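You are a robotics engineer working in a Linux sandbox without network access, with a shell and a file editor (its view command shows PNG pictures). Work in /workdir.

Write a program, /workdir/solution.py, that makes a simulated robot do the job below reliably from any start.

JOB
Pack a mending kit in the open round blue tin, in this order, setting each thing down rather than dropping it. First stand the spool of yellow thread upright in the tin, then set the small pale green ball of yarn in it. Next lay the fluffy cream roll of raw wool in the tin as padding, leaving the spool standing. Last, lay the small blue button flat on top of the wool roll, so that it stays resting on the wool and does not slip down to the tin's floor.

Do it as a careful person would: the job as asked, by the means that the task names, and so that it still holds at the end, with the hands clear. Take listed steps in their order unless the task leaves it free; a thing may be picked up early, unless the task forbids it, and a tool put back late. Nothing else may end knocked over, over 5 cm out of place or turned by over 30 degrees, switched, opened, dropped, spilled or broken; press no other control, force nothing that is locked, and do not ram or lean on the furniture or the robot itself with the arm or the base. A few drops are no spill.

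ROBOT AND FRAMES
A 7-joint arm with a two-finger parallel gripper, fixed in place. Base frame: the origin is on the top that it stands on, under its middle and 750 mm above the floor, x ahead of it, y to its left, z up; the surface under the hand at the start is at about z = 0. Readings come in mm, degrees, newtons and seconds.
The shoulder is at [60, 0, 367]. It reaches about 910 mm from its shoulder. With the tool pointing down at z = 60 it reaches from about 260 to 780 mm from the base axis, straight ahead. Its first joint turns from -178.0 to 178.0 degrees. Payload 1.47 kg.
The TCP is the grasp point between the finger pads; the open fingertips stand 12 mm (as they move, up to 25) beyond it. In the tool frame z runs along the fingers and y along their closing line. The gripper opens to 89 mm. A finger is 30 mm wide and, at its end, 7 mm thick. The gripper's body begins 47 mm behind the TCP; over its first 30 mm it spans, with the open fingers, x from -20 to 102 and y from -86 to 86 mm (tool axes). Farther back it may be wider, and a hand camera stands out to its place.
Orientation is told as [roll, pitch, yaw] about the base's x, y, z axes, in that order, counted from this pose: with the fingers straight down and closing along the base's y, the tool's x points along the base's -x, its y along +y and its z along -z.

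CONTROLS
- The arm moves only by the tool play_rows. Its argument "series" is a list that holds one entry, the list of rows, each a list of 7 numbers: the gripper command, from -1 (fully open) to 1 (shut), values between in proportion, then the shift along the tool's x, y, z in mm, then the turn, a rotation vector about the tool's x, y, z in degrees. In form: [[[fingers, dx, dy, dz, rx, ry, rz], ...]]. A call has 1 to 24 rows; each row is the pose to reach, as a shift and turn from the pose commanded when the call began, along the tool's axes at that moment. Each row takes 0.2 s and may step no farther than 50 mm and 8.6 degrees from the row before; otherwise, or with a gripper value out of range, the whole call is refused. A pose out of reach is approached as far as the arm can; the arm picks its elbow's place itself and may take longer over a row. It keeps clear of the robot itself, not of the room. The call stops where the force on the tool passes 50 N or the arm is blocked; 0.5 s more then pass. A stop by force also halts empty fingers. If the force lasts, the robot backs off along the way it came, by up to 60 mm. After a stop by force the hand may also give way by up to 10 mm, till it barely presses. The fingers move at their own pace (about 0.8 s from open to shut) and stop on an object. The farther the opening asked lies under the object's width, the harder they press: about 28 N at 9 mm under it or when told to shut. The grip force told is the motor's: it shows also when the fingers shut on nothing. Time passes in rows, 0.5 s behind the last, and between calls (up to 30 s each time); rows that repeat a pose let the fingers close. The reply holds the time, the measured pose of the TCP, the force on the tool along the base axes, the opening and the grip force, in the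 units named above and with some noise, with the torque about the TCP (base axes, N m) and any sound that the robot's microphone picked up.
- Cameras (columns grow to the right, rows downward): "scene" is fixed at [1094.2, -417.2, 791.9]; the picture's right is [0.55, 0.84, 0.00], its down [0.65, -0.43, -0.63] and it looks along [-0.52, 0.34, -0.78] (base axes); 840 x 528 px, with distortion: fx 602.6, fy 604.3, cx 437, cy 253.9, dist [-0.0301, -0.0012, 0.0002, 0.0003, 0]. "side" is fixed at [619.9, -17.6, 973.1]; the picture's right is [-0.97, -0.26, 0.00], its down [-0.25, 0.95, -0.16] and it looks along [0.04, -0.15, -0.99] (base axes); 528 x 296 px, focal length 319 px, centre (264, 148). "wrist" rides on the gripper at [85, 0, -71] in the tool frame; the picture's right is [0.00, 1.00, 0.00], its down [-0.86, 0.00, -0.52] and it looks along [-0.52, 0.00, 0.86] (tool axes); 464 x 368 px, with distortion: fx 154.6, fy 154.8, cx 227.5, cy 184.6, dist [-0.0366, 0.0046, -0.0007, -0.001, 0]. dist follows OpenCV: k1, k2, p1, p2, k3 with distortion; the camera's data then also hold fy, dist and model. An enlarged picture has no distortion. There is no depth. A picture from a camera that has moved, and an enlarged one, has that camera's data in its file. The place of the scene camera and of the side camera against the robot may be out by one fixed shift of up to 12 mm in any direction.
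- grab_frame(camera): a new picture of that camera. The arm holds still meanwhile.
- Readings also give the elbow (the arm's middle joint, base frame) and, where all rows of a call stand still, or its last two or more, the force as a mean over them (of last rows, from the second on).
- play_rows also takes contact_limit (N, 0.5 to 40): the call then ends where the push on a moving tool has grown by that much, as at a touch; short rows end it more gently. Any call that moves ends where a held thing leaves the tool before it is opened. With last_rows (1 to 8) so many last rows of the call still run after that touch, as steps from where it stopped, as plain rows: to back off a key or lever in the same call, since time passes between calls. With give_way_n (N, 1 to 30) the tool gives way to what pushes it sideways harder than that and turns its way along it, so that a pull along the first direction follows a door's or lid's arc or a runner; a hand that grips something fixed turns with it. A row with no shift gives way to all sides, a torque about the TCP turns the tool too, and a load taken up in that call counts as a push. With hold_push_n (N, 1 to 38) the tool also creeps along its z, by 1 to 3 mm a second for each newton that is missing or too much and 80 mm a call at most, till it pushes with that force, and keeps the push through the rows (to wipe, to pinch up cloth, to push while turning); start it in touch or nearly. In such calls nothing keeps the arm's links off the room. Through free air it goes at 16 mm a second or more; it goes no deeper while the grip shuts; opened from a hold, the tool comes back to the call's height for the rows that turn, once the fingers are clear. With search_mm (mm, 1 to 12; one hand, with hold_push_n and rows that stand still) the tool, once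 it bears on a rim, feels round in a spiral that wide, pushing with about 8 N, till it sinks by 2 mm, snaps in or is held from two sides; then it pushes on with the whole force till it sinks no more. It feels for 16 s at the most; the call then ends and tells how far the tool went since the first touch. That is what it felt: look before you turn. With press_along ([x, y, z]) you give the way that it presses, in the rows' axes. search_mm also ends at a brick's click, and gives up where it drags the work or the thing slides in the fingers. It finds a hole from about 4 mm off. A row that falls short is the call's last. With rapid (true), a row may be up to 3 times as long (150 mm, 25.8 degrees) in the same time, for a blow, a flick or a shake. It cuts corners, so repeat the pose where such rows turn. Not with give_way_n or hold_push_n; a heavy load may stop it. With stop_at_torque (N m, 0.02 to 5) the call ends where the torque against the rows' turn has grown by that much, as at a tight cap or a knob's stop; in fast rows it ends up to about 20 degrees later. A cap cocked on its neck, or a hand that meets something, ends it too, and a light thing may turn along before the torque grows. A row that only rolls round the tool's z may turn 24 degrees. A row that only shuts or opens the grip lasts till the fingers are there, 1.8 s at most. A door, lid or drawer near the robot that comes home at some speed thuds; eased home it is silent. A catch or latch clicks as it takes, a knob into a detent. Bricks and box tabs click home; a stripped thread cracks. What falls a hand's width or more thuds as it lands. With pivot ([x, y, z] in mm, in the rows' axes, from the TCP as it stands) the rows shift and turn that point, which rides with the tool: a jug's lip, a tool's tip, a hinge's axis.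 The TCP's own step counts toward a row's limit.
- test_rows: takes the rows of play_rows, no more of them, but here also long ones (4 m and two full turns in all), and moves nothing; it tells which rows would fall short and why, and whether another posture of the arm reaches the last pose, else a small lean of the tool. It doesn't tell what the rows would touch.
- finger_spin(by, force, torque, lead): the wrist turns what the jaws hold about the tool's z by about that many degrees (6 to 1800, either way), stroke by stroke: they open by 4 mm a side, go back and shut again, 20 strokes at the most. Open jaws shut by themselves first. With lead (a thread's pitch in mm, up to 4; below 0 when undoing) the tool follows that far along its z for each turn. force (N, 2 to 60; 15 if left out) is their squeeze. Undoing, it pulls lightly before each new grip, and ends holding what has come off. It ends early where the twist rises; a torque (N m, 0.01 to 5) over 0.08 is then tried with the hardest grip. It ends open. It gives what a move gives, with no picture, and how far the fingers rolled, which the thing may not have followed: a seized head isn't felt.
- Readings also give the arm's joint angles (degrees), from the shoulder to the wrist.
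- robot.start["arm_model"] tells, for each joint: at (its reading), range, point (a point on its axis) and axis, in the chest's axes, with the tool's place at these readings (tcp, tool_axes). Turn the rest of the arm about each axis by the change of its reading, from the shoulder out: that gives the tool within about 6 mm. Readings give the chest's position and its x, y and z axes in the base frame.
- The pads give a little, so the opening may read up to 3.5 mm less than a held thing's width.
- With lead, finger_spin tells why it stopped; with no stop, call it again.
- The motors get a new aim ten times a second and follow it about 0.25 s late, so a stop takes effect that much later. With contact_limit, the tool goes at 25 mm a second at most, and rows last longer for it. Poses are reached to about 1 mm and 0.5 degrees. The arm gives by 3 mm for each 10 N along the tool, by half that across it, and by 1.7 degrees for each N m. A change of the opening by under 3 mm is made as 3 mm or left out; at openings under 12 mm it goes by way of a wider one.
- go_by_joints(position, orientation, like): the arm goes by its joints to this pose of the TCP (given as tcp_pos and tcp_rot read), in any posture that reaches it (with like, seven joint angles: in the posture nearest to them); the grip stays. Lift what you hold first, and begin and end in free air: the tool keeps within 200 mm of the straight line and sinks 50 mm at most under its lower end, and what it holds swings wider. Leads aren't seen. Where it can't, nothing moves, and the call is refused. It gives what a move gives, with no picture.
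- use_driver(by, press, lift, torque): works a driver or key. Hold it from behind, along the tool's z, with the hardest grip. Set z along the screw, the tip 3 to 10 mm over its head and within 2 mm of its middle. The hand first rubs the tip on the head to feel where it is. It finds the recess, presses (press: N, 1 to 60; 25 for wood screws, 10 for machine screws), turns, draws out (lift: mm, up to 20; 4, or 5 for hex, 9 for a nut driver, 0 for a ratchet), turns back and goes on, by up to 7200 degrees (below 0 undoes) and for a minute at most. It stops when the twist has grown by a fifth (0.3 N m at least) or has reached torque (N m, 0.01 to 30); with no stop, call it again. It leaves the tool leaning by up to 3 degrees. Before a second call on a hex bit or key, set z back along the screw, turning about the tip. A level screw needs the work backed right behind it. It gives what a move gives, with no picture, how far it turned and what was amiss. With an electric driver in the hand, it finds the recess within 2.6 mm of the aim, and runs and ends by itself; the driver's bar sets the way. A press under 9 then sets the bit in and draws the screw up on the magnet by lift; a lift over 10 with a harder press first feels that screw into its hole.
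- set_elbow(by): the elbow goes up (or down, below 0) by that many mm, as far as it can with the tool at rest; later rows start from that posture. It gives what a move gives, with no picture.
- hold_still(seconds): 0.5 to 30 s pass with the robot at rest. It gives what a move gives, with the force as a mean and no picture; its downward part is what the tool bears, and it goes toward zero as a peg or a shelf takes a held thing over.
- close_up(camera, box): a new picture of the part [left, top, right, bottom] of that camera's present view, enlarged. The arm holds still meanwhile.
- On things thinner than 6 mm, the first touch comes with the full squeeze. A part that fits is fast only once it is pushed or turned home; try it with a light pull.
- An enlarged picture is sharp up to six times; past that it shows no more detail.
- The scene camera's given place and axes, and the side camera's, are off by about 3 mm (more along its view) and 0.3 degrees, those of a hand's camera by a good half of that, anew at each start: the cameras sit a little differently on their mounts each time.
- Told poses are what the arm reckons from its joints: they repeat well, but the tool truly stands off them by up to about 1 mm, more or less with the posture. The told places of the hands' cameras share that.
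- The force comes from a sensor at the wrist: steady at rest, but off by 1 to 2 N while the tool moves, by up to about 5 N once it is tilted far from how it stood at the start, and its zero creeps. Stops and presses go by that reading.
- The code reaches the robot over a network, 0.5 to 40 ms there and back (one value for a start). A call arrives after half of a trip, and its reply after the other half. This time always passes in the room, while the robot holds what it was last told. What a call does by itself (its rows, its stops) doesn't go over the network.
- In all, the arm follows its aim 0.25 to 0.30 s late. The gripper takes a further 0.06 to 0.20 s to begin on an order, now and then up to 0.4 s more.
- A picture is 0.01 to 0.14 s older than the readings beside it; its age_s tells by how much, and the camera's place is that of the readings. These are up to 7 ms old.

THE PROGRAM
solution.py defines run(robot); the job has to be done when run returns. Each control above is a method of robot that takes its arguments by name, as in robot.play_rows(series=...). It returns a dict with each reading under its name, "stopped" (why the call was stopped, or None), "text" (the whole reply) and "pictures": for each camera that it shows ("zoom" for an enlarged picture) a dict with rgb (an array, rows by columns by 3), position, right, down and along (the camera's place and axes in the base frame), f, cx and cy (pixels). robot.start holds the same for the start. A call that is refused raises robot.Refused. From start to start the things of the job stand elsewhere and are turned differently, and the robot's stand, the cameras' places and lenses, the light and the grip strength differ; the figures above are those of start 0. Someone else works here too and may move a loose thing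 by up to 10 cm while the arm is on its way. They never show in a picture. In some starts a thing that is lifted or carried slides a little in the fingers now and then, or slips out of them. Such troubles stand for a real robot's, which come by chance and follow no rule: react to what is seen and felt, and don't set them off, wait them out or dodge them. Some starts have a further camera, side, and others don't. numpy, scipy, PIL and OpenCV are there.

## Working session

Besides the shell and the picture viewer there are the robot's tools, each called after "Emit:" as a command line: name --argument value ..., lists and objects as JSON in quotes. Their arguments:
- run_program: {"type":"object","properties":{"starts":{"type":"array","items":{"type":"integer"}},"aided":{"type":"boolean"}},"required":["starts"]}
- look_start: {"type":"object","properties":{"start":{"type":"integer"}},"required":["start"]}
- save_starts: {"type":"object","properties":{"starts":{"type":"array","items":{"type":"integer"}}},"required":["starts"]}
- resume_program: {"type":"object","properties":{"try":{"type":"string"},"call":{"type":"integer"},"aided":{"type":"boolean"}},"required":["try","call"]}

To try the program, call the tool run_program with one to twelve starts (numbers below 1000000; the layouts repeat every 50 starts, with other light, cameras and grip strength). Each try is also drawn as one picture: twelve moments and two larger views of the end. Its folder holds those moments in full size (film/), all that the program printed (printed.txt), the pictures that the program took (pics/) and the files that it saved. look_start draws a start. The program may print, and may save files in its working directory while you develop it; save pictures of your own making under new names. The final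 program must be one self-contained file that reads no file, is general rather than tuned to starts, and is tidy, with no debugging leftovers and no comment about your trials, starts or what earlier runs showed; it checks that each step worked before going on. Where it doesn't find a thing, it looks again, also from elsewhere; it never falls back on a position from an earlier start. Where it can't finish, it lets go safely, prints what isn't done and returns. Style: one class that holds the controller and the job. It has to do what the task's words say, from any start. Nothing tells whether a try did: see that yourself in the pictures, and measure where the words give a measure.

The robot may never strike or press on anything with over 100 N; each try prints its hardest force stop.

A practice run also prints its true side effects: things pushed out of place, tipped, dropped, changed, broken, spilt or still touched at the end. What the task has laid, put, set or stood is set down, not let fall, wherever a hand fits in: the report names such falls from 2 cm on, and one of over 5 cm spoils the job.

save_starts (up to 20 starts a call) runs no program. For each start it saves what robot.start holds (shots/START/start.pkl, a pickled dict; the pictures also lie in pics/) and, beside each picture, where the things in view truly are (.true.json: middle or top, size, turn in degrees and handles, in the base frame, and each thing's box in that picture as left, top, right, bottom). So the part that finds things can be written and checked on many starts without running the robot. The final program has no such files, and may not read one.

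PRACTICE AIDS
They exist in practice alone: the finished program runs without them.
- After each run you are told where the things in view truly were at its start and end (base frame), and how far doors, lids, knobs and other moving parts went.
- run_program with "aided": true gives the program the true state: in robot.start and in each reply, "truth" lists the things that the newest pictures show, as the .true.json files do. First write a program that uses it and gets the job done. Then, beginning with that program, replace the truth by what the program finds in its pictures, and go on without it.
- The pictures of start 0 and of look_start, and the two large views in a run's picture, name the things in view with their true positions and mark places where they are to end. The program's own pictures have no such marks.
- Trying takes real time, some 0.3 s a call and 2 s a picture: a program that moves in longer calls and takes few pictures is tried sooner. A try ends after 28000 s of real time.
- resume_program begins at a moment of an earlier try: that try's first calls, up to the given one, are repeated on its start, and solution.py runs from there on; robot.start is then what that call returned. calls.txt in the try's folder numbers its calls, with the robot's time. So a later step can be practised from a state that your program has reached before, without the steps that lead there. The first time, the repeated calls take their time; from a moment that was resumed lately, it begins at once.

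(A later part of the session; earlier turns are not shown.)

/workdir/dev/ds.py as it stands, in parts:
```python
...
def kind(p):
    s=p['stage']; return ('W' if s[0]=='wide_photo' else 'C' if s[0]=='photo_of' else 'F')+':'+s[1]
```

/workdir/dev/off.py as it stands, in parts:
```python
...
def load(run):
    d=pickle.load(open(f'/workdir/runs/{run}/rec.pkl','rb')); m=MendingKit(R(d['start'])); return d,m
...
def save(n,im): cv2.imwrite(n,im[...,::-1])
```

```bash
cd /workdir && cat dev/part_b.py dev/part_v.py
```

```text
    # ------------------------------------------------------------------ pictures and stereo

    @staticmethod
    def plane_map(picture, height):
        """The homography from (x, y) at some height to a picture's pixels."""
        lens = np.array([[picture["f"], 0, picture["cx"]], [0, picture.get("fy", picture["f"]), picture["cy"]], [0, 0, 1]])
        camera = lens @ np.array([picture["right"], picture["down"], picture["along"]])
        return np.column_stack([camera[:, :2], camera @ (height * UP - picture["position"])])

    def photo(self, box):
        return self.robot.close_up(camera="wrist", box=[int(side) for side in box])["pictures"]["zoom"]

    def wide_photo(self):
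        """The part of the hand camera's view that the hand leaves free."""
        return self.photo((98, 0, 365, 215))

    def photo_of(self, point, radius):
        """A close-up that shows at least `radius` around a point."""
        camera = self.robot.start["pictures"]["wrist"]
        tcp, axes = self.pose()
        x, y, z = axes.T @ (point - tcp) - LENS
        sine, cosine = np.sin(np.radians(LENS_TILT)), np.cos(np.radians(LENS_TILT))
        scale = camera["f"] / (z * cosine - x * sine)
        size = np.array(camera["rgb"].shape[1::-1])
        half = np.minimum(max(radius * scale, 31) * size / size[1], size / 2)
        middle = np.clip([camera["cx"] + y * scale, camera["cy"] - (x * cosine + z * sine) * scale], half, size - half)
        return self.photo(np.r_[middle - half, middle + half])

    def look_down(self, lens, yaw):
        """Bring the hand camera to a place, looking straight down, or as near to it as the arm reaches."""
        axes = self.tilted(yaw, LENS_TILT)
        point = lens - axes @ LENS
        while self.spare_reach(point, axes) < 15:
            point = point + 10 * self.unit(self.outward(point)) * (1 if self.apart(point, SHOULDER) < 550 else -1)
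        self.rise()
        self.unwind()
        if not self.move(point, axes, rest=3):
            raise RuntimeError("the arm was stopped on its way to a viewpoint")

    def heights(self, first, second, top):
        """The height of each pixel of the first picture, from a second one taken a step aside."""
        rows, columns = first["rgb"].shape[:2]
        warp = self.plane_map(second, 0) @ np.linalg.inv(self.plane_map(first, 0))
        other = cv2.warpPerspective(second["rgb"], warp, (columns, rows), flags=cv2.INTER_CUBIC | cv2.WARP_INVERSE_MAP)
        base = np.array([first["right"], first["down"]]) @ (second["position"] - first["position"])
        quarters = round(self.heading(base) / 90)
        depth, scale = first["position"][2], first["f"] * np.linalg.norm(base)
        span = int((scale / (depth - top) - scale / depth + 6) / 16 + 1) * 16
        pair = [cv2.copyMakeBorder(np.uint8(255 * (np.rot90(rgb, quarters) / 255) ** 0.6), 0, 0, span, 8, cv2.BORDER_CONSTANT)
                for rgb in (first["rgb"], other)]
        matcher = cv2.StereoSGBM_create(-6, span, 3, P1=108, P2=864, disp12MaxDiff=1, preFilterCap=31, uniquenessRatio=8,
                                        speckleWindowSize=60, speckleRange=1, mode=cv2.STEREO_SGBM_MODE_HH)
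        shift = np.rot90(matcher.compute(*pair)[:, span:-8], -quarters) / 16.0
        return np.where(shift >= -6, depth - scale / (shift + scale / depth), np.nan)

    def cloud(self, pictures, top, cell):
        """Points above the table on which two stereo pairs agree, one to a cell."""
        first = pictures[0]
        one, other = (self.heights(first, picture, top) for picture in pictures[1:])
        height = (one + other) / 2
        solid = np.uint8((np.abs(one - other) < 10) & (np.minimum(one, other) > 5))
        speck = max(4, round(4.2 * first["f"] / first["position"][2]))
        rows, columns = np.nonzero(cv2.morphologyEx(solid, cv2.MORPH_OPEN, np.ones((speck, speck))))
        rays = (np.outer(columns - first["cx"], first["right"]) + np.outer(rows - first["cy"], first["down"])
                + first["f"] * first["along"])
        points = first["position"] + rays * ((height[rows, columns] - first["position"][2]) / rays[:, 2])[:, None]
        below = np.minimum(points[:, 2] / 3, 11)[:, None] * UP
        points = np.vstack([points, points - below, points - 2 * below])
        _, index, counts = np.unique(points // [cell, cell, 2 * cell], axis=0, return_inverse=True, return_counts=True)
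        return (np.column_stack([np.bincount(index.ravel(), values) for values in points.T]) / counts[:, None])[counts > 4]

    def map_clutter(self, name, thing, wide, close):
        """Measure what stands around a thing from two more views, a step to the side and a step ahead."""
        point, axes = self.pose()
        wides, closes = [wide], [close]
        for aside in (close["right"], close["down"]):
            self.move(point + 32 * aside * LEVEL, axes, rest=3)
            wides.append(self.wide_photo())
            closes.append(self.photo_of(thing["at"], 85))
        far, near = self.cloud(wides, 235, 6), self.cloud(closes, 100, 3)
        far_off, near_off = (np.hypot(*(points - thing["at"])[:, :2].T) for points in (far, near))
        points = np.vstack([far[((far_off > 60) | (far[:, 2] > 60)) & (far_off < 330)], near[(near_off <= 62) & (near[:, 2] <= 62)]])
        length, width, height = SIZE[name]
        if thing["lying"]:
            length, height = height, length
        along, across = (np.abs((points - thing["at"]) @ self.unit(thing["yaw"] + turn)) for turn in (0, 90))
        own = np.hypot(np.maximum(along - (length - width) / 2, 0), across) < width / 2 + (10 if name == "wool" else 6)
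        self.clutter = points[~own | (points[:, 2] > height + 25)]

    # ------------------------------------------------------------------ finding things in a picture

    def from_above(self, picture, layers, middle, half, step=1.0):
        """A picture's layers on a level grid around a point (x to the right, y down), and what of it is in view."""
        grid = np.array([[step, 0, middle[0] - half], [0, step, middle[1] - half], [0, 0, 1]])
        warp, size = self.plane_map(picture, middle[2]) @ grid, (2 * round(half / step) + 1,) * 2
        fineness = step * picture["f"] / np.linalg.norm(middle - picture["position"])
        flags = cv2.INTER_LINEAR | cv2.WARP_INVERSE_MAP
        smooth = cv2.GaussianBlur(layers, (0, 0), max(0.4 * fineness, 0.3))
        in_view = cv2.warpPerspective(np.ones(layers.shape[:2], np.float32), warp, size, flags=flags) > 0.99
        rows, columns = np.ogrid[:size[0], :size[1]]
        in_view &= warp[2, 0] * columns + warp[2, 1] * rows + warp[2, 2] > 0
        return cv2.warpPerspective(smooth, warp, size, flags=flags, borderMode=cv2.BORDER_REPLICATE), in_view

    @staticmethod
    def offsets(length, width, yaw, margin):
        """For the pixels round a bar with round ends, the step from its middle line, as complex numbers."""
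        span = np.arange(-int(length / 2 + margin), int(length / 2 + margin) + 1)
        pixels, along = span + 1j * span[:, None], np.exp(1j * np.radians(yaw))
        return pixels - along * np.clip((pixels / along).real, (width - length) / 2, (length - width) / 2)

    def mean_in(self, layer, length, width, yaw=0.0):
        """The mean of a layer in a disc or a bar about each pixel."""
        inside = np.abs(self.offsets(length, width, yaw, 0)) <= width / 2
        return cv2.filter2D(layer, -1, inside / inside.sum())

    @staticmethod
    def slopes(layer, blur):
        layer = cv2.GaussianBlur(layer, (0, 0), blur)
        return (cv2.Sobel(layer, -1, 1, 0) + 1j * cv2.Sobel(layer, -1, 0, 1)) / 8

    def outline_fit(self, slopes, faint, length, width, yaw=0.0, give=1.0, power=1):
        """The share of an outline about each pixel along which a layer falls off outward.

        With power 2 the slopes are squared ones, and an edge counts whichever way it falls.
        """
        offsets = self.offsets(length, width, yaw, 3 * give)
        weights = np.exp(-((np.abs(offsets) - width / 2) / give) ** 2 / 2)
        kernel = weights / weights.sum() * np.exp(1j * power * np.angle(-offsets))
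        field = slopes / (np.abs(slopes) + faint ** power)
        return sum(cv2.filter2D(np.float32(part(field)), -1, part(kernel), borderType=cv2.BORDER_CONSTANT)
                   for part in (np.real, np.imag))

    @staticmethod
    def peaks(scores, count, spacing):
        """The best few peaks of a map, as their pixel and their place (x, y) from its middle."""
        scores = scores.copy()
        for _ in range(count):
            row, column = np.add(np.unravel_index(scores[1:-1, 1:-1].argmax(), np.subtract(scores.shape, 2)), 1)
            around = scores[row - 1:row + 2, column - 1:column + 2]
            fine = [np.clip((c - a) / (2 * (2 * b - a - c) + 1e-9), -0.5, 0.5) for a, b, c in (around[1], around[:, 1])]
            yield (row, column), np.array([column + fine[0], row + fine[1], 0]) - len(scores) // 2 * LEVEL
            cv2.circle(scores, (int(column), int(row)), spacing, -1, -1)

    def tins(self, picture, near, reach, count=1):
        """Places at which a picture shows a rim of the tin's size, with the share of it that is seen."""
        step = 2.0 if reach > 200 else 1.0
        logs, in_view = self.from_above(picture, np.log(np.float32(picture["rgb"]) + 10), near * LEVEL + TIN_HEIGHT * UP,
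                                        reach + 110, step)
        slopes = (self.slopes(logs, 0.8) ** 2).sum(axis=2) * in_view
        fit = self.outline_fit(slopes, 0.05, 2 * TIN_RADIUS / step, 2 * TIN_RADIUS / step, give=0.8, power=2)
        return [(near * LEVEL + step * place, fit[pixel]) for pixel, place in self.peaks(fit, count, 30)]

    def layers(self, picture, middle, half):
        """The logarithms of red, green and blue, and the roughness, on a level grid of a millimetre."""
        logs = np.log(np.float32(picture["rgb"]) + 10)
        green = cv2.GaussianBlur(logs[..., 1], (0, 0), 0.7)
        rough = np.abs(green - cv2.GaussianBlur(green, (0, 0), 2))
        layers, in_view = self.from_above(picture, np.dstack([logs, rough]), middle, half)
        return (*np.moveaxis(layers, 2, 0).copy(), in_view)

    @staticmethod
    def ramp(value, poor, good):
        return np.clip((value - poor) / (good - poor), 0, 1)

    def hole(self, layer):
        """How much darker the middle of a spool-sized disc is than the rest of it."""
        return self.mean_in(layer, 20, 20) - self.mean_in(layer, 4, 4)

    def match_spool(self, red, green, blue, rough):
        disc = self.outline_fit(self.slopes(green, 0.7) ** 2 + self.slopes(blue, 0.7) ** 2, 0.04, 28, 28, give=0.7, power=2)
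        self.dbg = dict(disc=disc, hole=self.hole(blue), a=self.mean_in(red - green, 20, 20))
        return [disc * self.ramp(self.hole(blue), -0.1, 0.15)]

    def match_ball(self, red, green, blue, rough):
        outline = self.outline_fit(self.slopes(4 * green - 3 * red, 1.3), 0.04, 30, 30, give=1.2)
        self.dbg = dict(out=outline, hole=self.hole(blue), a=self.mean_in(red - green, 22, 22), gr=self.mean_in(2*green-red-blue, 22, 22), T=self.mean_in(rough,18,18), G=self.mean_in(green,22,22))
        return [outline * self.ramp(self.hole(blue), 0.45, 0.2)]

    def match_wool(self, red, green, blue, rough):
        slopes = self.slopes(blue + green - red + 8 * np.minimum(rough, 0.08), 2.5)
        r=[self.outline_fit(slopes, 0.03, 86, 42, yaw, give=2.5) for yaw in range(0, 180, 10)]
        self.dbg = dict(a=self.mean_in(red - green, 30, 30), gr=self.mean_in(2*green-red-blue, 30, 30), T=self.mean_in(rough,40,40), G=self.mean_in(green,30,30))
        return r

    def match_button(self, red, green, blue, rough):
        outline = self.outline_fit(self.slopes(blue - red, 0.8), 0.08, 22, 22, give=0.8)
        self.dbg = dict(out=outline, q=self.mean_in(blue - red, 20, 20))
        return [outline * self.ramp(self.mean_in(blue - red, 20, 20), -0.3, 0.2)]

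    def sightings(self, name, picture, near, reach, count=1):
        """The places within reach of a point that look most like a thing, best first."""
        middle = near + OUTLINE_HEIGHT[name] * UP
        *layers, in_view = self.layers(picture, middle, reach + 55)
        fits = np.array(getattr(self, "match_" + name)(*layers))
        scores = fits.max(axis=0) * in_view * (np.abs(self.offsets(0, 0, 0, reach + 55)) <= reach)
        found = []
        for pixel, place in self.peaks(scores, count, 25):
            turns = fits[(slice(None), *pixel)]
            best = turns.argmax()
            before, after = turns[best - 1], turns[(best + 1) % len(turns)]
            yaw = 180 / len(turns) * (best + (after - before) / (2 * (2 * turns[best] - before - after) + 1e-9))
            found.append(dict(at=near + place, yaw=yaw, lying=False, score=scores[pixel], dbg={k:v[pixel] for k,v in self.dbg.items()}))
        return found
```

```bash
cd /workdir && cat dev/part_c.py dev/part_d.py
```

```text
    # ------------------------------------------------------------------ choosing grips and places

    def grip_option(self, name, thing, cost, point, axes, gap, yaw, tilt):
        """A grip at a pose, with the balls that cover the thing once it is in the fingers."""
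        length, width, height = SIZE[name]
        along = self.unit(thing["yaw"])
        if name == "spool":
            centres = [14 * UP + s * along for s in (-8, 8)] if thing["lying"] else [13 * UP, 30 * UP]
        else:
            centres = [height / 2 * UP + s * along for s in np.arange(width - length, length - width + 1, 22.5) / 2]
        load = [[*axes.T @ (thing["at"] + c - point), 0, 0, 0, min(width / 2, 16)] for c in centres]
        load = [[x, abs(y), *rest] for x, y, *rest in load]
        roll = self.wrapped(yaw - self.outward(point))
        cost += (tilt / (22 if tilt > 0 else 15)) ** 2 + abs(roll) / 200
        return dict(name=name, roll=roll, cost=cost, point=point, axes=axes, gap=gap, tilt=tilt, parts=self.hand(gap),
                    load=np.array(load, np.float32), foot=self.tilted(yaw, tilt).T @ (thing["at"] - point) * [1, 0, 1])

    def pinch_point(self, spot, axes, gap, above, bite):
        """The TCP at which the pads stop `above` a spot and are centred on it `bite` higher up."""
        sign = 1 if axes[2, 0] >= 0 else -1
        slope = max(abs(axes[2, 0] / axes[2, 2]), 1e-3)
        inset = (min(bite / slope, 30 * np.hypot(1, slope) - bite * slope) - bite * slope) / 2
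        corner = axes @ [-15 * sign, 0, self.tip(gap)]
        return spot - corner - sign * inset * self.unit(self.heading(axes[:, 0])) + above * UP

    def grips(self, name, thing):
        """All the ways to take a thing, each with a cost that grows with how awkward it is."""
        at, out = thing["at"], self.outward(thing["at"])
        if name == "wool":
            for flip, skew, tilt, sideways, shift, room in itertools.product(
                    (0, 180), (0, -10, 10, -20, 20, -30, 30), (0, 8, 16, 24, 30, 36, 42), (0, -8, 8), (0, -14, 14), (20, 12)):
                yaw = thing["yaw"] + flip + skew
                gap = 39 / np.cos(np.radians(skew)) + 32 * np.tan(np.radians(abs(skew))) + room
                axes = self.tilted(yaw, tilt, sideways)
                point = self.pinch_point(at + shift * self.unit(thing["yaw"]), axes, 39, 2 + abs(sideways) / 2, 9)
                cost = (skew / 14) ** 2 + abs(sideways) / 2 + abs(shift) / 9 + (20 - room) / 5
                if abs(self.wrapped(yaw - out)) <= 160:
                    yield self.grip_option(name, thing, cost, point, axes, gap, yaw, tilt)
            return
        tilts = [tilt for tilt in (-45, -42, -38, -33, -28, -23, -18, -12, -6, 0, 6, 12, 18, 24, 28, 32, 36, 39, 42, 45, 48)
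                 if tilt >= LEAST_TILT[name]]
        for yaw, tilt in itertools.product(out + np.arange(-160, 161, 8), tilts):
            axes = self.tilted(yaw, tilt)
            if name == "button":
                choices = [((34 - gap) ** 2 / 12, self.pinch_point(at, axes, 22, 0, 1.4), gap) for gap in (34, 30, 27)]
            elif name == "ball":
                choices = [((46 - gap) / 4, self.pinch_point(at, axes, 25, 3, 11), gap) for gap in (46, 39)]
            else:
                choices = [(cost + (44 - gap) / 4, at + 41 * UP - axes @ [x * np.clip(tilt / 30, -1, 1), 0, z], gap)
                           for cost, x, z in ((0, 4, 4), (1, 7, 11), (3, 9, 17)) for gap in (44, 38)]
            for cost, point, gap in choices:
                yield self.grip_option(name, thing, cost, point, axes, gap, yaw, tilt)

    def places(self):
        """All the ways to set the held thing down at the tilt at which it was taken."""
        held, out = self.held, self.outward(self.tin)
        name = held["name"]
        if name == "button":
            wool = self.packed["wool"]
            choices = [(wool["at"] + shift * self.unit(wool["yaw"]) + SIZE["wool"][2] * UP, wool["yaw"] + flip + skew,
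                        abs(shift) / 3 + abs(skew) / 15)
                       for shift, flip, skew in itertools.product((0, -7, 7, -14, 14), (0, 180), range(-90, 90, 15))]
        else:
            best = self.tin + BEST_SPOT[name][0] * self.unit(out) + BEST_SPOT[name][1] * self.unit(out + 90)
            spots = [best + 12 * np.array([i, j, 0]) + TIN_FLOOR * UP for i in range(-12, 13) for j in range(-12, 13)]
            choices = [(spot, out + yaw, self.apart(spot, best) / 8 + (abs(np.sin(np.radians(yaw))) * 4 if name == "wool" else 0))
                       for spot in spots if self.apart(spot, self.tin) < TIN_RADIUS - 25 for yaw in range(-150, 151, 15)]
        gap = self.state["finger_gap"] + (10 if name == "button" else 13)
        parts = np.vstack([self.hand(gap), self.hand(self.state["finger_gap"])[:2], held["load"]])
        for spot, yaw, cost in choices:
            if abs(self.wrapped(yaw - out)) <= 160:
                axes = self.tilted(yaw, held["tilt"])
                yield dict(cost=cost + abs(self.wrapped(yaw - out) - held["roll"]) / 200, point=spot - axes @ held["foot"], axes=axes,
                           gap=gap, parts=parts, load=held["load"], spot=spot, yaw=yaw)

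    # ------------------------------------------------------------------ the job

    def find_tin(self):
        """Find the tin in the fixed cameras, or else by looking around, and measure it from above."""
        guesses = [self.spot_tin(picture, None) for camera, picture in self.robot.start["pictures"].items() if camera == "scene"]
        for guess in guesses:
            if guess is not None:
                out = self.outward(guess)
                self.look_down(guess - 150 * self.unit(out) + SEARCH_HEIGHT * UP, out)
                picture = self.wide_photo()
                self.tin = self.spot_tin(picture, guess)
                if self.tin is not None:
                    self.note(picture)
                    return
        raise RuntimeError("the tin was not found")

    def note(self, picture):
        """Remember where a wide picture shows the things that are still to be packed."""
        for name in STEPS:
            thing = None if name in self.packed else self.spot(name, picture, self.tin, 480)
            if thing:
                self.seen[name] = thing["at"]

    def sees_past_tin(self, lens, point):
        """Whether the tin's wall leaves the sight of a point on the table, or on the tin's floor, free."""
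        sight = np.linspace(point, point + (lens - point) * TIN_HEIGHT / lens[2], 10)
        return np.abs(np.hypot(*(sight - self.tin)[:, :2].T) - TIN_RADIUS).min() > 16

    def study(self, name, guess, views):
        """Look closely at where a thing should be; if it is near there, map what stands around it."""
        out = self.outward(guess)
        lenses = [guess * LEVEL - back * self.unit(out) + side * self.unit(out + 90) + VIEW_HEIGHT * UP
                  for back, side in ((110, 0), (70, 70), (70, -70), (40, 0), (0, 0), (0, 50), (0, -50), (-20, 0))]
        for lens in sorted(lenses, key=lambda lens: not self.sees_past_tin(lens, guess))[:views]:
            self.look_down(lens, out)
            wide = self.wide_photo()
            self.follow_tin(wide)
            rough = self.spot(name, wide, guess, 130)
            if rough and self.apart(rough["at"], guess) > 40:
                return self.study(name, rough["at"], views - 1)
            if rough:
                close = self.photo_of(rough["at"], 85)
                thing = self.spot(name, close, rough["at"], 15)
                if thing:
                    self.seen[name] = thing["at"]
                    self.map_clutter(name, thing, wide, close)
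                    return thing
        return None

    def find(self, name):
        """Find a thing where it was last seen, or else by looking all around the tin."""
        thing = self.study(name, self.seen.pop(name), 2) if name in self.seen else None
        out = self.outward(self.tin)
        for ahead, side in ((-150, 0), (40, -60), (-100, -220), (-60, 200), (60, -240), (100, 120), (-280, -120), (-280, 150)):
            if thing:
                return thing
            lens = self.tin + ahead * self.unit(out) + side * self.unit(out + 90) + SEARCH_HEIGHT * UP
            self.look_down(lens, self.outward(lens))
            picture = self.wide_photo()
            self.follow_tin(picture)
            self.note(picture)
            thing = self.study(name, self.seen.pop(name), 2) if name in self.seen else None
        return thing

    def follow_tin(self, picture):
        """Keep up with the tin, and with what is in it, if a picture shows that it has been moved."""
        tin = self.spot_tin(picture, self.tin)
        if tin is None or self.apart(tin, self.tin) < 4:
            return False
        for thing in self.packed.values():
            thing["at"] = thing["at"] + tin - self.tin
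        self.tin = tin
        return True

    def holding(self):
        low, high = HELD_GAP[self.held["name"]]
        return low < self.state["finger_gap"] < high

    def pick(self, name):
        """Take a thing and lift it a little; False if it was not there or did not stay in the fingers."""
        thing = self.find(name)
        if not thing:
            raise RuntimeError(f"the {name} was not found")
        way = self.best_way(self.grips(name, thing), self.obstacles())
        if not way or way["least"] < -4:
            return False
        self.set_gap(way["gap"])
        self.move(way["corners"][-1], way["axes"])
        self.way = way
        lens = way["axes"] @ LENS
        if not self.follow(max(way["point"][2] + 40, SIZE[name][2] + np.hypot(*lens[:2]) - lens[2]), rest=3):
            return False
        again = self.spot(name, self.photo_of(thing["at"], 60), thing["at"], 15)
        if not again or self.apart(again["at"], thing["at"]) > 6:
            return False
        way["corners"] += again["at"] - thing["at"]
        point = way["corners"][0]
        if not self.follow(point[2] + 5, step=3, rest=1, contact_limit=4.0):
            return False
        if name == "button":
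            touch = self.touch_down(point, way["axes"], 4)
            if touch is None or touch > point[2] + 3:
                return False
            point = point * LEVEL + (touch + 0.2) * UP
            self.move(point, way["axes"], rest=2)
        elif not self.move(point, way["axes"], step=1.5, rest=2, contact_limit=4.0):
            return False
        self.fingers(0)
        self.held = way
        if self.holding():
            self.follow(point[2] + 12, step=4)
        return self.holding()

    def carry(self, way):
        """Carry the held thing over to a way into the tin, as low as there is room; False if it is lost."""
        parts = np.vstack([self.hand(self.state["finger_gap"]), way["load"]])
        cloud = np.vstack(self.obstacles())
        height = way["point"][2] + 125
        while height < SAFE_HEIGHT:
            route = self.route((self.on_way(self.way, height), self.way["axes"]), (self.on_way(way, height), way["axes"]), 15)
            if all(self.clearance(*pose, parts, cloud) > 15 and self.spare_reach(*pose) > 3 for pose in route):
                break
            height += 25
        height = min(height, SAFE_HEIGHT)
        if not self.follow(height):
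            return False
        self.way = None
        if not self.move(self.on_way(way, height), way["axes"], step=25, rest=3):
            return False
        self.way = way
        return self.holding()

    def put(self):
        """Set the held thing down in the tin by touch and let go; False if it was lost on the way."""
        name = self.held["name"]
        for _ in range(4):
            way = self.best_way(self.places(), self.obstacles(without=["wool"] if name == "button" else []), keep=15)
            if not way or way["least"] < 0:
                raise RuntimeError(f"there is no room for the {name} in the tin")
            if not self.carry(way):
                return False
            if not self.follow_tin(self.photo((0, 0, 464, 368))) and not (name == "button" and self.follow_wool()):
                break
        point = way["point"]
        if not self.follow(point[2] + 40) or not self.follow(point[2] + 14, step=3, contact_limit=3.0):
            return False
        if self.touch_down(point, way["axes"], 10) is None or not self.holding():
            return False
        foot = self.pose()[0] + way["axes"] @ self.held["foot"]
        self.packed[name] = dict(at=foot * LEVEL + way["spot"][2] * UP, yaw=way["yaw"], lying=False)
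        self.held = None
        self.fingers(way["gap"])
        self.follow(point[2] + 30, step=5)
        return True

    def follow_wool(self):
        """Keep up with the wool in the tin if it has been moved."""
        known = self.packed["wool"]
        wool = self.spot("wool", self.photo_of(known["at"], 80), known["at"], 70)
        if not wool or self.apart(wool["at"], known["at"]) < 6:
            return False
        self.packed["wool"] = wool
        return True

    def inspect(self):
        """Look into the tin and strike off whatever is not as it should be."""
        out = self.outward(self.tin)
        self.look_down(self.tin - 130 * self.unit(out) + VIEW_HEIGHT * UP, out)
        self.follow_tin(self.wide_photo())
        picture = self.photo_of(self.tin + 20 * UP, 105)
        for name, known in list(self.packed.items()):
            thing = self.spot(name, picture, known["at"], 20)
            if not thing:
                del self.packed[name]
                self.seen[name] = known["at"]

    def let_go(self):
        """Open the fingers where they are empty."""
        if self.held:
            self.seen[self.held["name"]] = self.pose()[0] * LEVEL
            self.fingers(self.held["gap"])
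            self.held = None

    def run(self):
        try:
            self.find_tin()
            for _ in range(10):
                name = next((name for name in STEPS if name not in self.packed), None)
                if name is None:
                    break
                if self.pick(name) and self.put():
                    self.inspect()
                self.let_go()
        except (RuntimeError, self.robot.Refused) as trouble:
            print("Stopped:", trouble)
        self.rise()
        for name, step in STEPS.items():
            if name not in self.packed:
                print("Not done:", step)


def run(robot):
    MendingKit(robot).run()
```

```bash
cd /workdir && cat dev/dbg.py dev/ed.py dev/off.py dev/ds.py dev/e3.py dev/lg.sh
```

```text
import pickle, time
NAMES={'spool':'thread spool','ball':'small green yarn ball','wool':'roll of raw wool','button':'button','tin':'bobbin tin'}
class Debug(MendingKit):
    USE_TRUTH=USE_TRUTH_FLAG
    def __init__(s,robot):
        super().__init__(robot); s.pics=[]; s.joints=[]; s.true={}; s.log=[]; s.calls=[]; s.learn(robot.start); s.stage=''
    def learn(s,o):
        for k,n in NAMES.items():
            c=[t for t in o.get('truth',[]) if t['name']==n]
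            if k=='spool' and k in s.true:
                if not hasattr(s,'others'): pass
                tin=s.tin0; a=np.radians(tin['yaw']); R=np.array([[np.cos(a),np.sin(a)],[-np.sin(a),np.cos(a)]])
                c=[t for t in c if min(np.hypot(*(R@(np.array(t['centre'][:2])-tin['centre'][:2])-q)) for q in ((170,5),(170,105)))>3 or t['centre'][2]>24]
            if c and k in s.true and not (s.held and s.held['name']==k) and np.linalg.norm(np.subtract(c[0]['centre'],s.true[k]['centre']))>3: s.say('MOVED',k,s.true[k]['centre'],c[0]['centre'],c[0].get('tilt'),'tcp',s.state['tcp_pos'])
            if c: s.true[k]=c[0]
        if not hasattr(s,'tin0') and 'tin' in s.true: s.tin0=s.true['tin']
    def say(s,*a):
        s.log.append(' '.join(str(np.round(x,1) if isinstance(x,(np.ndarray,float)) else x) for x in (s.state['time_s'],)+a))
    def play(s,path,**k):
        ok=super().play(path,**k); s.learn(s.state)
        import sys; f=sys._getframe(1); st=[]
        while f and len(st)<4: st.append(f.f_code.co_name); f=f.f_back
        s.joints.append('%.1f %s %s %s'%(s.state['time_s'],np.round(s.state['joint angles']).astype(int).tolist(),np.round(s.state['tcp_pos']).astype(int).tolist(),'/'.join(st[1:])))
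        if s.held and s.held['name'] in s.true and any(t['name']==NAMES[s.held['name']] for t in s.state.get('truth',[])):
            t=s.true[s.held['name']]; p,a=s.pose(); rel=a.T@(t['centre']-p); t=dict(t,tilt=(t.get('tilt') or 0) if s.way else 0)
            if getattr(s,'rel',None) is not None and (np.linalg.norm(rel-s.rel[0])>2.5 or abs((t.get('tilt') or 0)-s.rel[1])>3): s.say('SLIDE',s.held['name'],s.rel[0],'->',rel,'tilt',s.rel[1],t.get('tilt'),'gap',s.state['finger_gap'],'tcp',p)
            s.rel=(rel,t.get('tilt') or 0)
        if not s.held: s.rel=None
        if s.state['stopped']:
            if not(k.get('contact_limit')==2.0 and 'changed by' in s.state['stopped']): s.say('STOP',s.state['tcp_pos'],s.state['force'],s.state['stopped'][:60])
        elif 'out of reach' in s.state['text']: s.say('SHORT',[l for l in s.state['text'].split('\n') if 'out of reach' in l][0][-110:])
        return ok
    def photo(s,box):
        o=s.robot.close_up(camera='wrist',box=[int(b) for b in box]); s.learn(o); p=o['pictures']['zoom']
        import sys; f=sys._getframe(1); st=[]
        while f and len(st)<4: st.append(f.f_code.co_name); f=f.f_back
        p.update(truth=dict(s.true),stage=st,tcp=s.pose(),gap=s.state['finger_gap'],idx=len(s.pics),held=s.held and s.held['name'],item=s.stage,time=s.state['time_s']); s.pics.append(p); return p
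    def as_thing(s,name):
        t=s.true.get(name)
        if not t: return None
        c=np.array(t['centre'],float); lying=name=='spool' and t['tilt']>45
        z=c[2]-(14 if lying else SIZE[name][2]/2); z=0 if z<2 else 4 if z<8 else z
        return dict(at=c*LEVEL+z*UP,yaw=t.get('yaw',0),lying=lying)
    def spot(s,name,picture,near,reach,**k):
        t=s.as_thing(name)
        r=(t if t and s.apart(t['at'],near)<reach else None) if s.USE_TRUTH else super().spot(name,picture,near,reach,**k)
        s.calls.append((name,picture.get('idx'),np.array(near),reach,k,r and dict(r),None if s.tin is None else s.tin.copy()))
        if not s.USE_TRUTH: s.say('  spot',name,'pic',picture.get('idx'),reach,*([r['at'],round(r['yaw']),'lying'*r['lying'],round(r.get('score',0),2)] if r else [None]),*(['err',(r['at']-t['at'])[:2]] if r and t else ['true',t['at']] if t else []))
        return r
    def spot_tin(s,picture,near):
        t=s.true.get('tin'); t=None if not t else np.array(t['centre'])*LEVEL
        r=t if s.USE_TRUTH else super().spot_tin(picture,near)
        s.calls.append(('tin',picture.get('idx'),near,0,{},r,None))
        if not s.USE_TRUTH and (r is None or s.tin is None or s.apart(r,s.tin)>2.5): s.say('  tin pic',picture.get('idx'),r,t)
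        return r
    def best_way(s,options,clouds,**k):
        t=time.process_time(); w=super().best_way(options,clouds,**k)
        if w:
            y,l=s.yaw_and_lean(w['axes'])
            s.say('way',s.stage,'yaw-out %.0f lean %.0f gap %.0f cost %.1f total %.1f least %.1f spare %.0f'%(s.wrapped(y-s.outward(w['point'])),np.linalg.norm(l),w['gap'],w['cost'],w['total'],w['least'],s.spare_reach(w['point'],w['axes'])),w['point'],'lift %.0f back %.0f'%(w['corners'][1][2]-w['point'][2],np.linalg.norm(w['corners'][2]-w['corners'][1])),'cpu %.1f'%(time.process_time()-t),[len(c) for c in clouds])
        else: s.say('NO WAY')
        return w
    def pick(s,name):
        s.stage=name; r=super().pick(name); s.say('PICK',name,r,'gap',s.state['finger_gap'],s.brief(name)); return r
    def brief(s,name):
        t=s.true.get(name); return (t['centre'],t.get('yaw'),t.get('tilt')) if t else ''
    def put(s):
        r=super().put(); s.say('PUT',s.stage,r,s.packed.get(s.stage,{}).get('at'),s.brief(s.stage)); return r
    def touch_down(s,point,*a,**k):
        r=super().touch_down(point,*a,**k); s.say('touch',None if r is None else r-point[2]); return r
    def inspect(s):
        r=super().inspect(); s.say('INSPECT',list(s.packed)); return r
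def run(robot):
    d=Debug(robot)
    try: d.run()
    finally:
        open('joints.txt','w').write('\n'.join(d.joints)+'\n'); open('log.txt','w').write('\n'.join(d.log)+'\n'); pickle.dump(dict(pics=d.pics,calls=d.calls,start=robot.start),open('rec.pkl','wb'))
def sub(f,a,b):
    s=open(f).read(); assert s.count(a)==1,(f,a,s.count(a)); open(f,'w').write(s.replace(a,b))
A='/workdir/dev/part_a.py';B='/workdir/dev/part_b.py';C='/workdir/dev/part_c.py';D='/workdir/dev/part_d.py';V='/workdir/dev/part_v.py';G='/workdir/dev/dbg.py'
import pickle, sys, numpy as np, cv2
sys.path.insert(0,'/workdir/dev')
import importlib, kit
from kit import *
class R:
    def __init__(s,start): s.start=start
def load(run):
    d=pickle.load(open(f'/workdir/runs/{run}/rec.pkl','rb')); m=MendingKit(R(d['start'])); return d,m
def ortho(m,p,c,half,z,px=2):
    n=int(2*half*px); A=np.array([[0,-1/px,c[0]+half],[-1/px,0,c[1]+half],[0,0,1]])
    return cv2.warpPerspective(p['rgb'],m.plane_map(p,z)@A,(n,n),flags=cv2.INTER_CUBIC|cv2.WARP_INVERSE_MAP)
def draw(im,pts,c,half,px=2,zmax=100):
    im=(im*0.6).astype(np.uint8)
    for p in pts[np.argsort(pts[:,2])]:
        col=cv2.applyColorMap(np.uint8([[np.clip(p[2]/zmax*255,0,255)]]),cv2.COLORMAP_JET)[0,0][::-1].tolist()
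        cv2.circle(im,(int((c[1]+half-p[1])*px),int((c[0]+half-p[0])*px)),2,col,-1)
    return im
def save(n,im): cv2.imwrite(n,im[...,::-1])
from off import *
import glob,os
def runs(lo=13,hi=999): return sorted(os.path.basename(os.path.dirname(f)) for f in glob.glob('/workdir/runs/*/rec.pkl') if lo<=int(os.path.basename(os.path.dirname(f))[:3])<=hi)
def kind(p):
    s=p['stage']; return ('W' if s[0]=='wide_photo' else 'C' if s[0]=='photo_of' else 'F')+':'+s[1]
from ds import *
import collections,sys,time
name=sys.argv[1]; S=collections.defaultdict(list); F=collections.defaultdict(list); bad=[]
def proj(p,x):
    d=x-p['position']; z=d@p['along']; return np.array([p['cx']+p['f']*(d@p['right'])/z,p['cy']+p['f']*(d@p['down'])/z])
for r in runs(*map(int,sys.argv[2:])):
    d,m=load(r)
    for p in d['pics']:
        k=kind(p)
        if p['held']==name or name not in p['truth']: continue
        T=p['truth'][name]; c=np.array(T['centre'],float); z=c[2]-SIZE[name][2]/2; z=0 if z<2 else 4 if z<8 else 25
        t=c*LEVEL+z*UP; m.tin=np.array(p['truth']['tin']['centre'])*LEVEL; intin=z>0
        if k=='W:find_tin': near,reach=m.tin,400
        elif k=='C:inspect' and intin: near,reach=m.tin+z*UP,90
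        elif k=='C:study' and p['item']==name: near,reach=t,80
        elif k=='C:pick' and p['item']==name: near,reach=t,30
        elif k=='C:follow_wool' and name=='wool': near,reach=t,70
        elif k=='W:study' and p['item']==name: near,reach=t,250
        else: continue
        u=proj(p,c)
        if not(15<u[0]<449 and 15<u[1]<359) or not m.sees_past_tin(p['position'],t+(10*UP if intin else 0)) and not intin: continue
        f=m.sightings(name,p,near,reach,4); hit=[x for x in f if m.apart(x['at'],t)<10]
        if hit:
            x=hit[0]; e=x['at']-t; ye=(x['yaw']-T.get('yaw',0)+90)%180-90 if name=='wool' else 0
            if name=='wool': e=np.array([e@m.unit(T['yaw']),e@m.unit(T['yaw']+90)])
            S[k].append([x['score'],np.hypot(*e[:2]),abs(e[1]) if name=='wool' else 0,abs(ye),[id(y) for y in f].index(id(x)),*x['dbg'].values()]); keys=list(x['dbg'])
        else: bad.append((r,p['idx'],k))
        o=[x for x in f if m.apart(x['at'],t)>=10]
        if o: F[k].append([o[0]['score'],*o[0]['dbg'].values()])
np.set_printoptions(precision=2,suppress=True,linewidth=200)
print(name,'score err across yaw rank',keys)
for k,v in S.items():
    v=np.array(v); f=np.array(F[k]); print(k,len(v),'min',v.min(0),'\n     med',np.median(v,0),'max',v.max(0),'\n     false top',f[f[:,0].argmax()],'med',np.median(f[:,0]).round(2))
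print('missed',bad)
#!/bin/bash
# compact logs: lg.sh run starts...
r=$1; shift
for s in "$@"; do echo "== $s"; grep -v -E "INSPECT|PUT .* True|PICK .* True|touch -?[01]\.|  spot|  tin" /workdir/runs/${r}_start$s/log.txt | sed -E 's/  +/ /g; s/yaw-out/y/; s/ lift.*cpu/ cpu/; s/ \[[0-9]+, [0-9]+\]$//; s/\.0([],])/\1/g; s/stopped in row [0-9]+: //' | cut -c1-170 | awk '{k=$0; sub(/^[0-9.]+ /,"",k); if($2=="way" && $13+0<3 && $15+0>8) next; print}' | head -${N:-16}; done
```

View /workdir/start0/pics/000_scene.png

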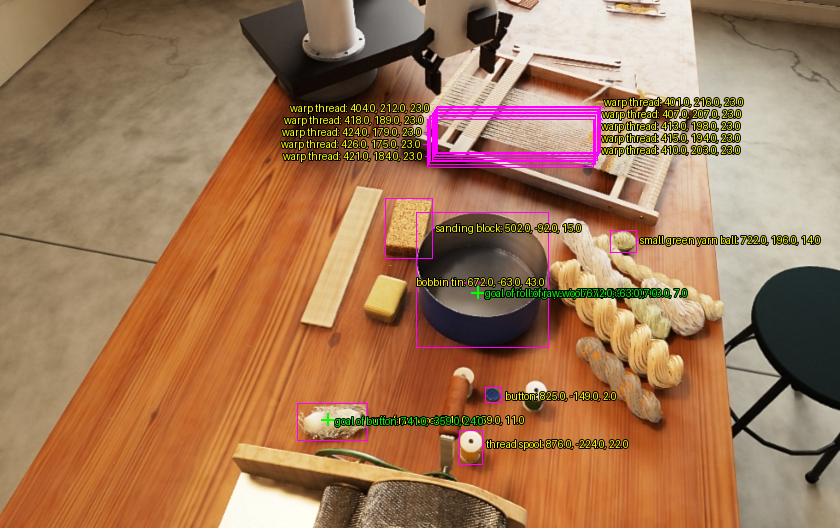

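```bash
cd /workdir && cat dev/mont.py; ls runs/015_start0 runs/015_start0/pics | head -50; python3 - <<'E'
import sys; sys.path.insert(0,'dev')
from ds import *
d,m=load('015_start0')
for p in d['pics']: print(p['idx'],kind(p),p['item'],p['held'],p['rgb'].shape,round(p['f']),np.round(p['position']),round(p['time']))
E
```

```text
import sys,cv2,numpy as np
out=sys.argv[1]; cols=int(sys.argv[2]); sc=float(sys.argv[3]); fs=sys.argv[4:]
ims=[cv2.imread(f) for f in fs]
ims=[cv2.resize(i,None,fx=sc,fy=sc,interpolation=cv2.INTER_AREA if sc<1 else cv2.INTER_CUBIC) for i in ims]
h=max(i.shape[0] for i in ims);w=max(i.shape[1] for i in ims)
rows=(len(ims)+cols-1)//cols
M=np.zeros((rows*h,cols*w,3),np.uint8)
for k,i in enumerate(ims):
    M[k//cols*h:k//cols*h+i.shape[0],k%cols*w:k%cols*w+i.shape[1]]=i
cv2.imwrite(out,M)
runs/015_start0:
calls.txt
film
film.png
joints.txt
log.txt
pics
printed.txt
rec.pkl
solution.py

runs/015_start0/pics:
000_scene.json
000_scene.png
000_side.json
000_side.png
000_wrist.json
000_wrist.png
008_zoom.json
008_zoom.png
010_zoom.json
010_zoom.png
011_zoom.json
011_zoom.png
013_zoom.json
013_zoom.png
014_zoom.json
014_zoom.png
017_zoom.json
017_zoom.png
018_zoom.json
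018_zoom.png
023_zoom.json
023_zoom.png
043_zoom.json
043_zoom.png
056_zoom.json
056_zoom.png
057_zoom.json
057_zoom.png
059_zoom.json
059_zoom.png
060_zoom.json
060_zoom.png
062_zoom.json
062_zoom.png
063_zoom.json
063_zoom.png
066_zoom.json
066_zoom.png
0 W:find_tin  None (374, 464, 3) 252 [522. -46. 420.] 13
1 W:study spool None (374, 464, 3) 252 [ 770. -194.  348.] 15
2 C:study spool None (374, 464, 3) 745 [ 770. -194.  348.] 15
3 W:map_clutter spool None (374, 464, 3) 252 [ 762. -225.  348.] 17
4 C:map_clutter spool None (374, 464, 3) 744 [ 762. -225.  348.] 17
5 W:map_clutter spool None (374, 464, 3) 252 [ 739. -186.  348.] 18
6 C:map_clutter spool None (374, 464, 3) 742 [ 739. -186.  348.] 18
7 C:pick spool None (374, 464, 3) 434 [ 706. -250.  152.] 29
8 F:put spool spool (374, 464, 3) 143 [ 671. -122.  162.] 68
9 W:inspect spool None (374, 464, 3) 252 [543. -49. 350.] 88
10 C:inspect spool None (374, 464, 3) 566 [543. -49. 350.] 88
11 W:study ball None (374, 464, 3) 252 [616. 166. 349.] 91
12 C:study ball None (374, 464, 3) 744 [616. 166. 349.] 91
13 W:map_clutter ball None (374, 464, 3) 252 [624. 134. 349.] 92
14 C:map_clutter ball None (374, 464, 3) 745 [624. 134. 349.] 92
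15 W:map_clutter ball None (374, 464, 3) 252 [586. 157. 349.] 94
16 C:map_clutter ball None (374, 464, 3) 742 [586. 157. 349.] 94
17 C:pick ball None (374, 464, 3) 530 [722. 217. 178.] 107
18 F:put ball ball (374, 464, 3) 143 [ 669. -139.  267.] 128
19 W:inspect ball None (374, 464, 3) 252 [543. -49. 349.] 148
20 C:inspect ball None (374, 464, 3) 566 [543. -49. 349.] 148
21 W:study wool None (374, 464, 3) 252 [ 645. -308.  349.] 151
22 C:study wool None (374, 464, 3) 745 [ 645. -308.  349.] 151
23 W:map_clutter wool None (374, 464, 3) 252 [ 630. -336.  350.] 152
24 C:map_clutter wool None (374, 464, 3) 753 [ 630. -336.  350.] 152
25 W:map_clutter wool None (374, 464, 3) 252 [ 616. -293.  349.] 154
26 C:map_clutter wool None (374, 464, 3) 742 [ 616. -293.  349.] 154
27 C:pick wool None (374, 464, 3) 536 [ 720. -401.  171.] 161
28 F:put wool wool (374, 464, 3) 143 [740. -69. 261.] 178
29 W:inspect wool None (374, 464, 3) 252 [543. -48. 348.] 197
30 C:inspect wool None (374, 464, 3) 561 [543. -48. 348.] 197
31 W:study button None (374, 464, 3) 252 [ 717. -127.  350.] 199
32 C:study button None (374, 464, 3) 753 [ 717. -127.  350.] 199
33 W:map_clutter button None (374, 464, 3) 252 [ 711. -158.  349.] 201
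34 C:map_clutter button None (374, 464, 3) 753 [ 711. -158.  349.] 201
35 W:map_clutter button None (374, 464, 3) 252 [ 685. -121.  350.] 202
36 C:map_clutter button None (374, 464, 3) 750 [ 685. -121.  350.] 202
37 C:pick button None (374, 464, 3) 522 [ 862. -128.  171.] 210
38 F:put button button (374, 464, 3) 143 [738. -70. 281.] 226
39 C:follow_wool button button (374, 464, 3) 634 [738. -70. 281.] 226
40 W:inspect button None (374, 464, 3) 252 [544. -49. 349.] 244
41 C:inspect button None (374, 464, 3) 566 [544. -49. 349.] 244
```

```bash
cd /workdir && python3 - <<'E'
import sys; sys.path.insert(0,'dev')
from ds import *
d,m=load('015_start0')
idx=[0,2,7,12,17,22,27,39,41]
ims=[d['pics'][i]['rgb'] for i in idx]
M=np.vstack([np.hstack(ims[k:k+3]) for k in (0,3,6)])
save('dev/m1.png',M)
E
```

```text
(no output)
```

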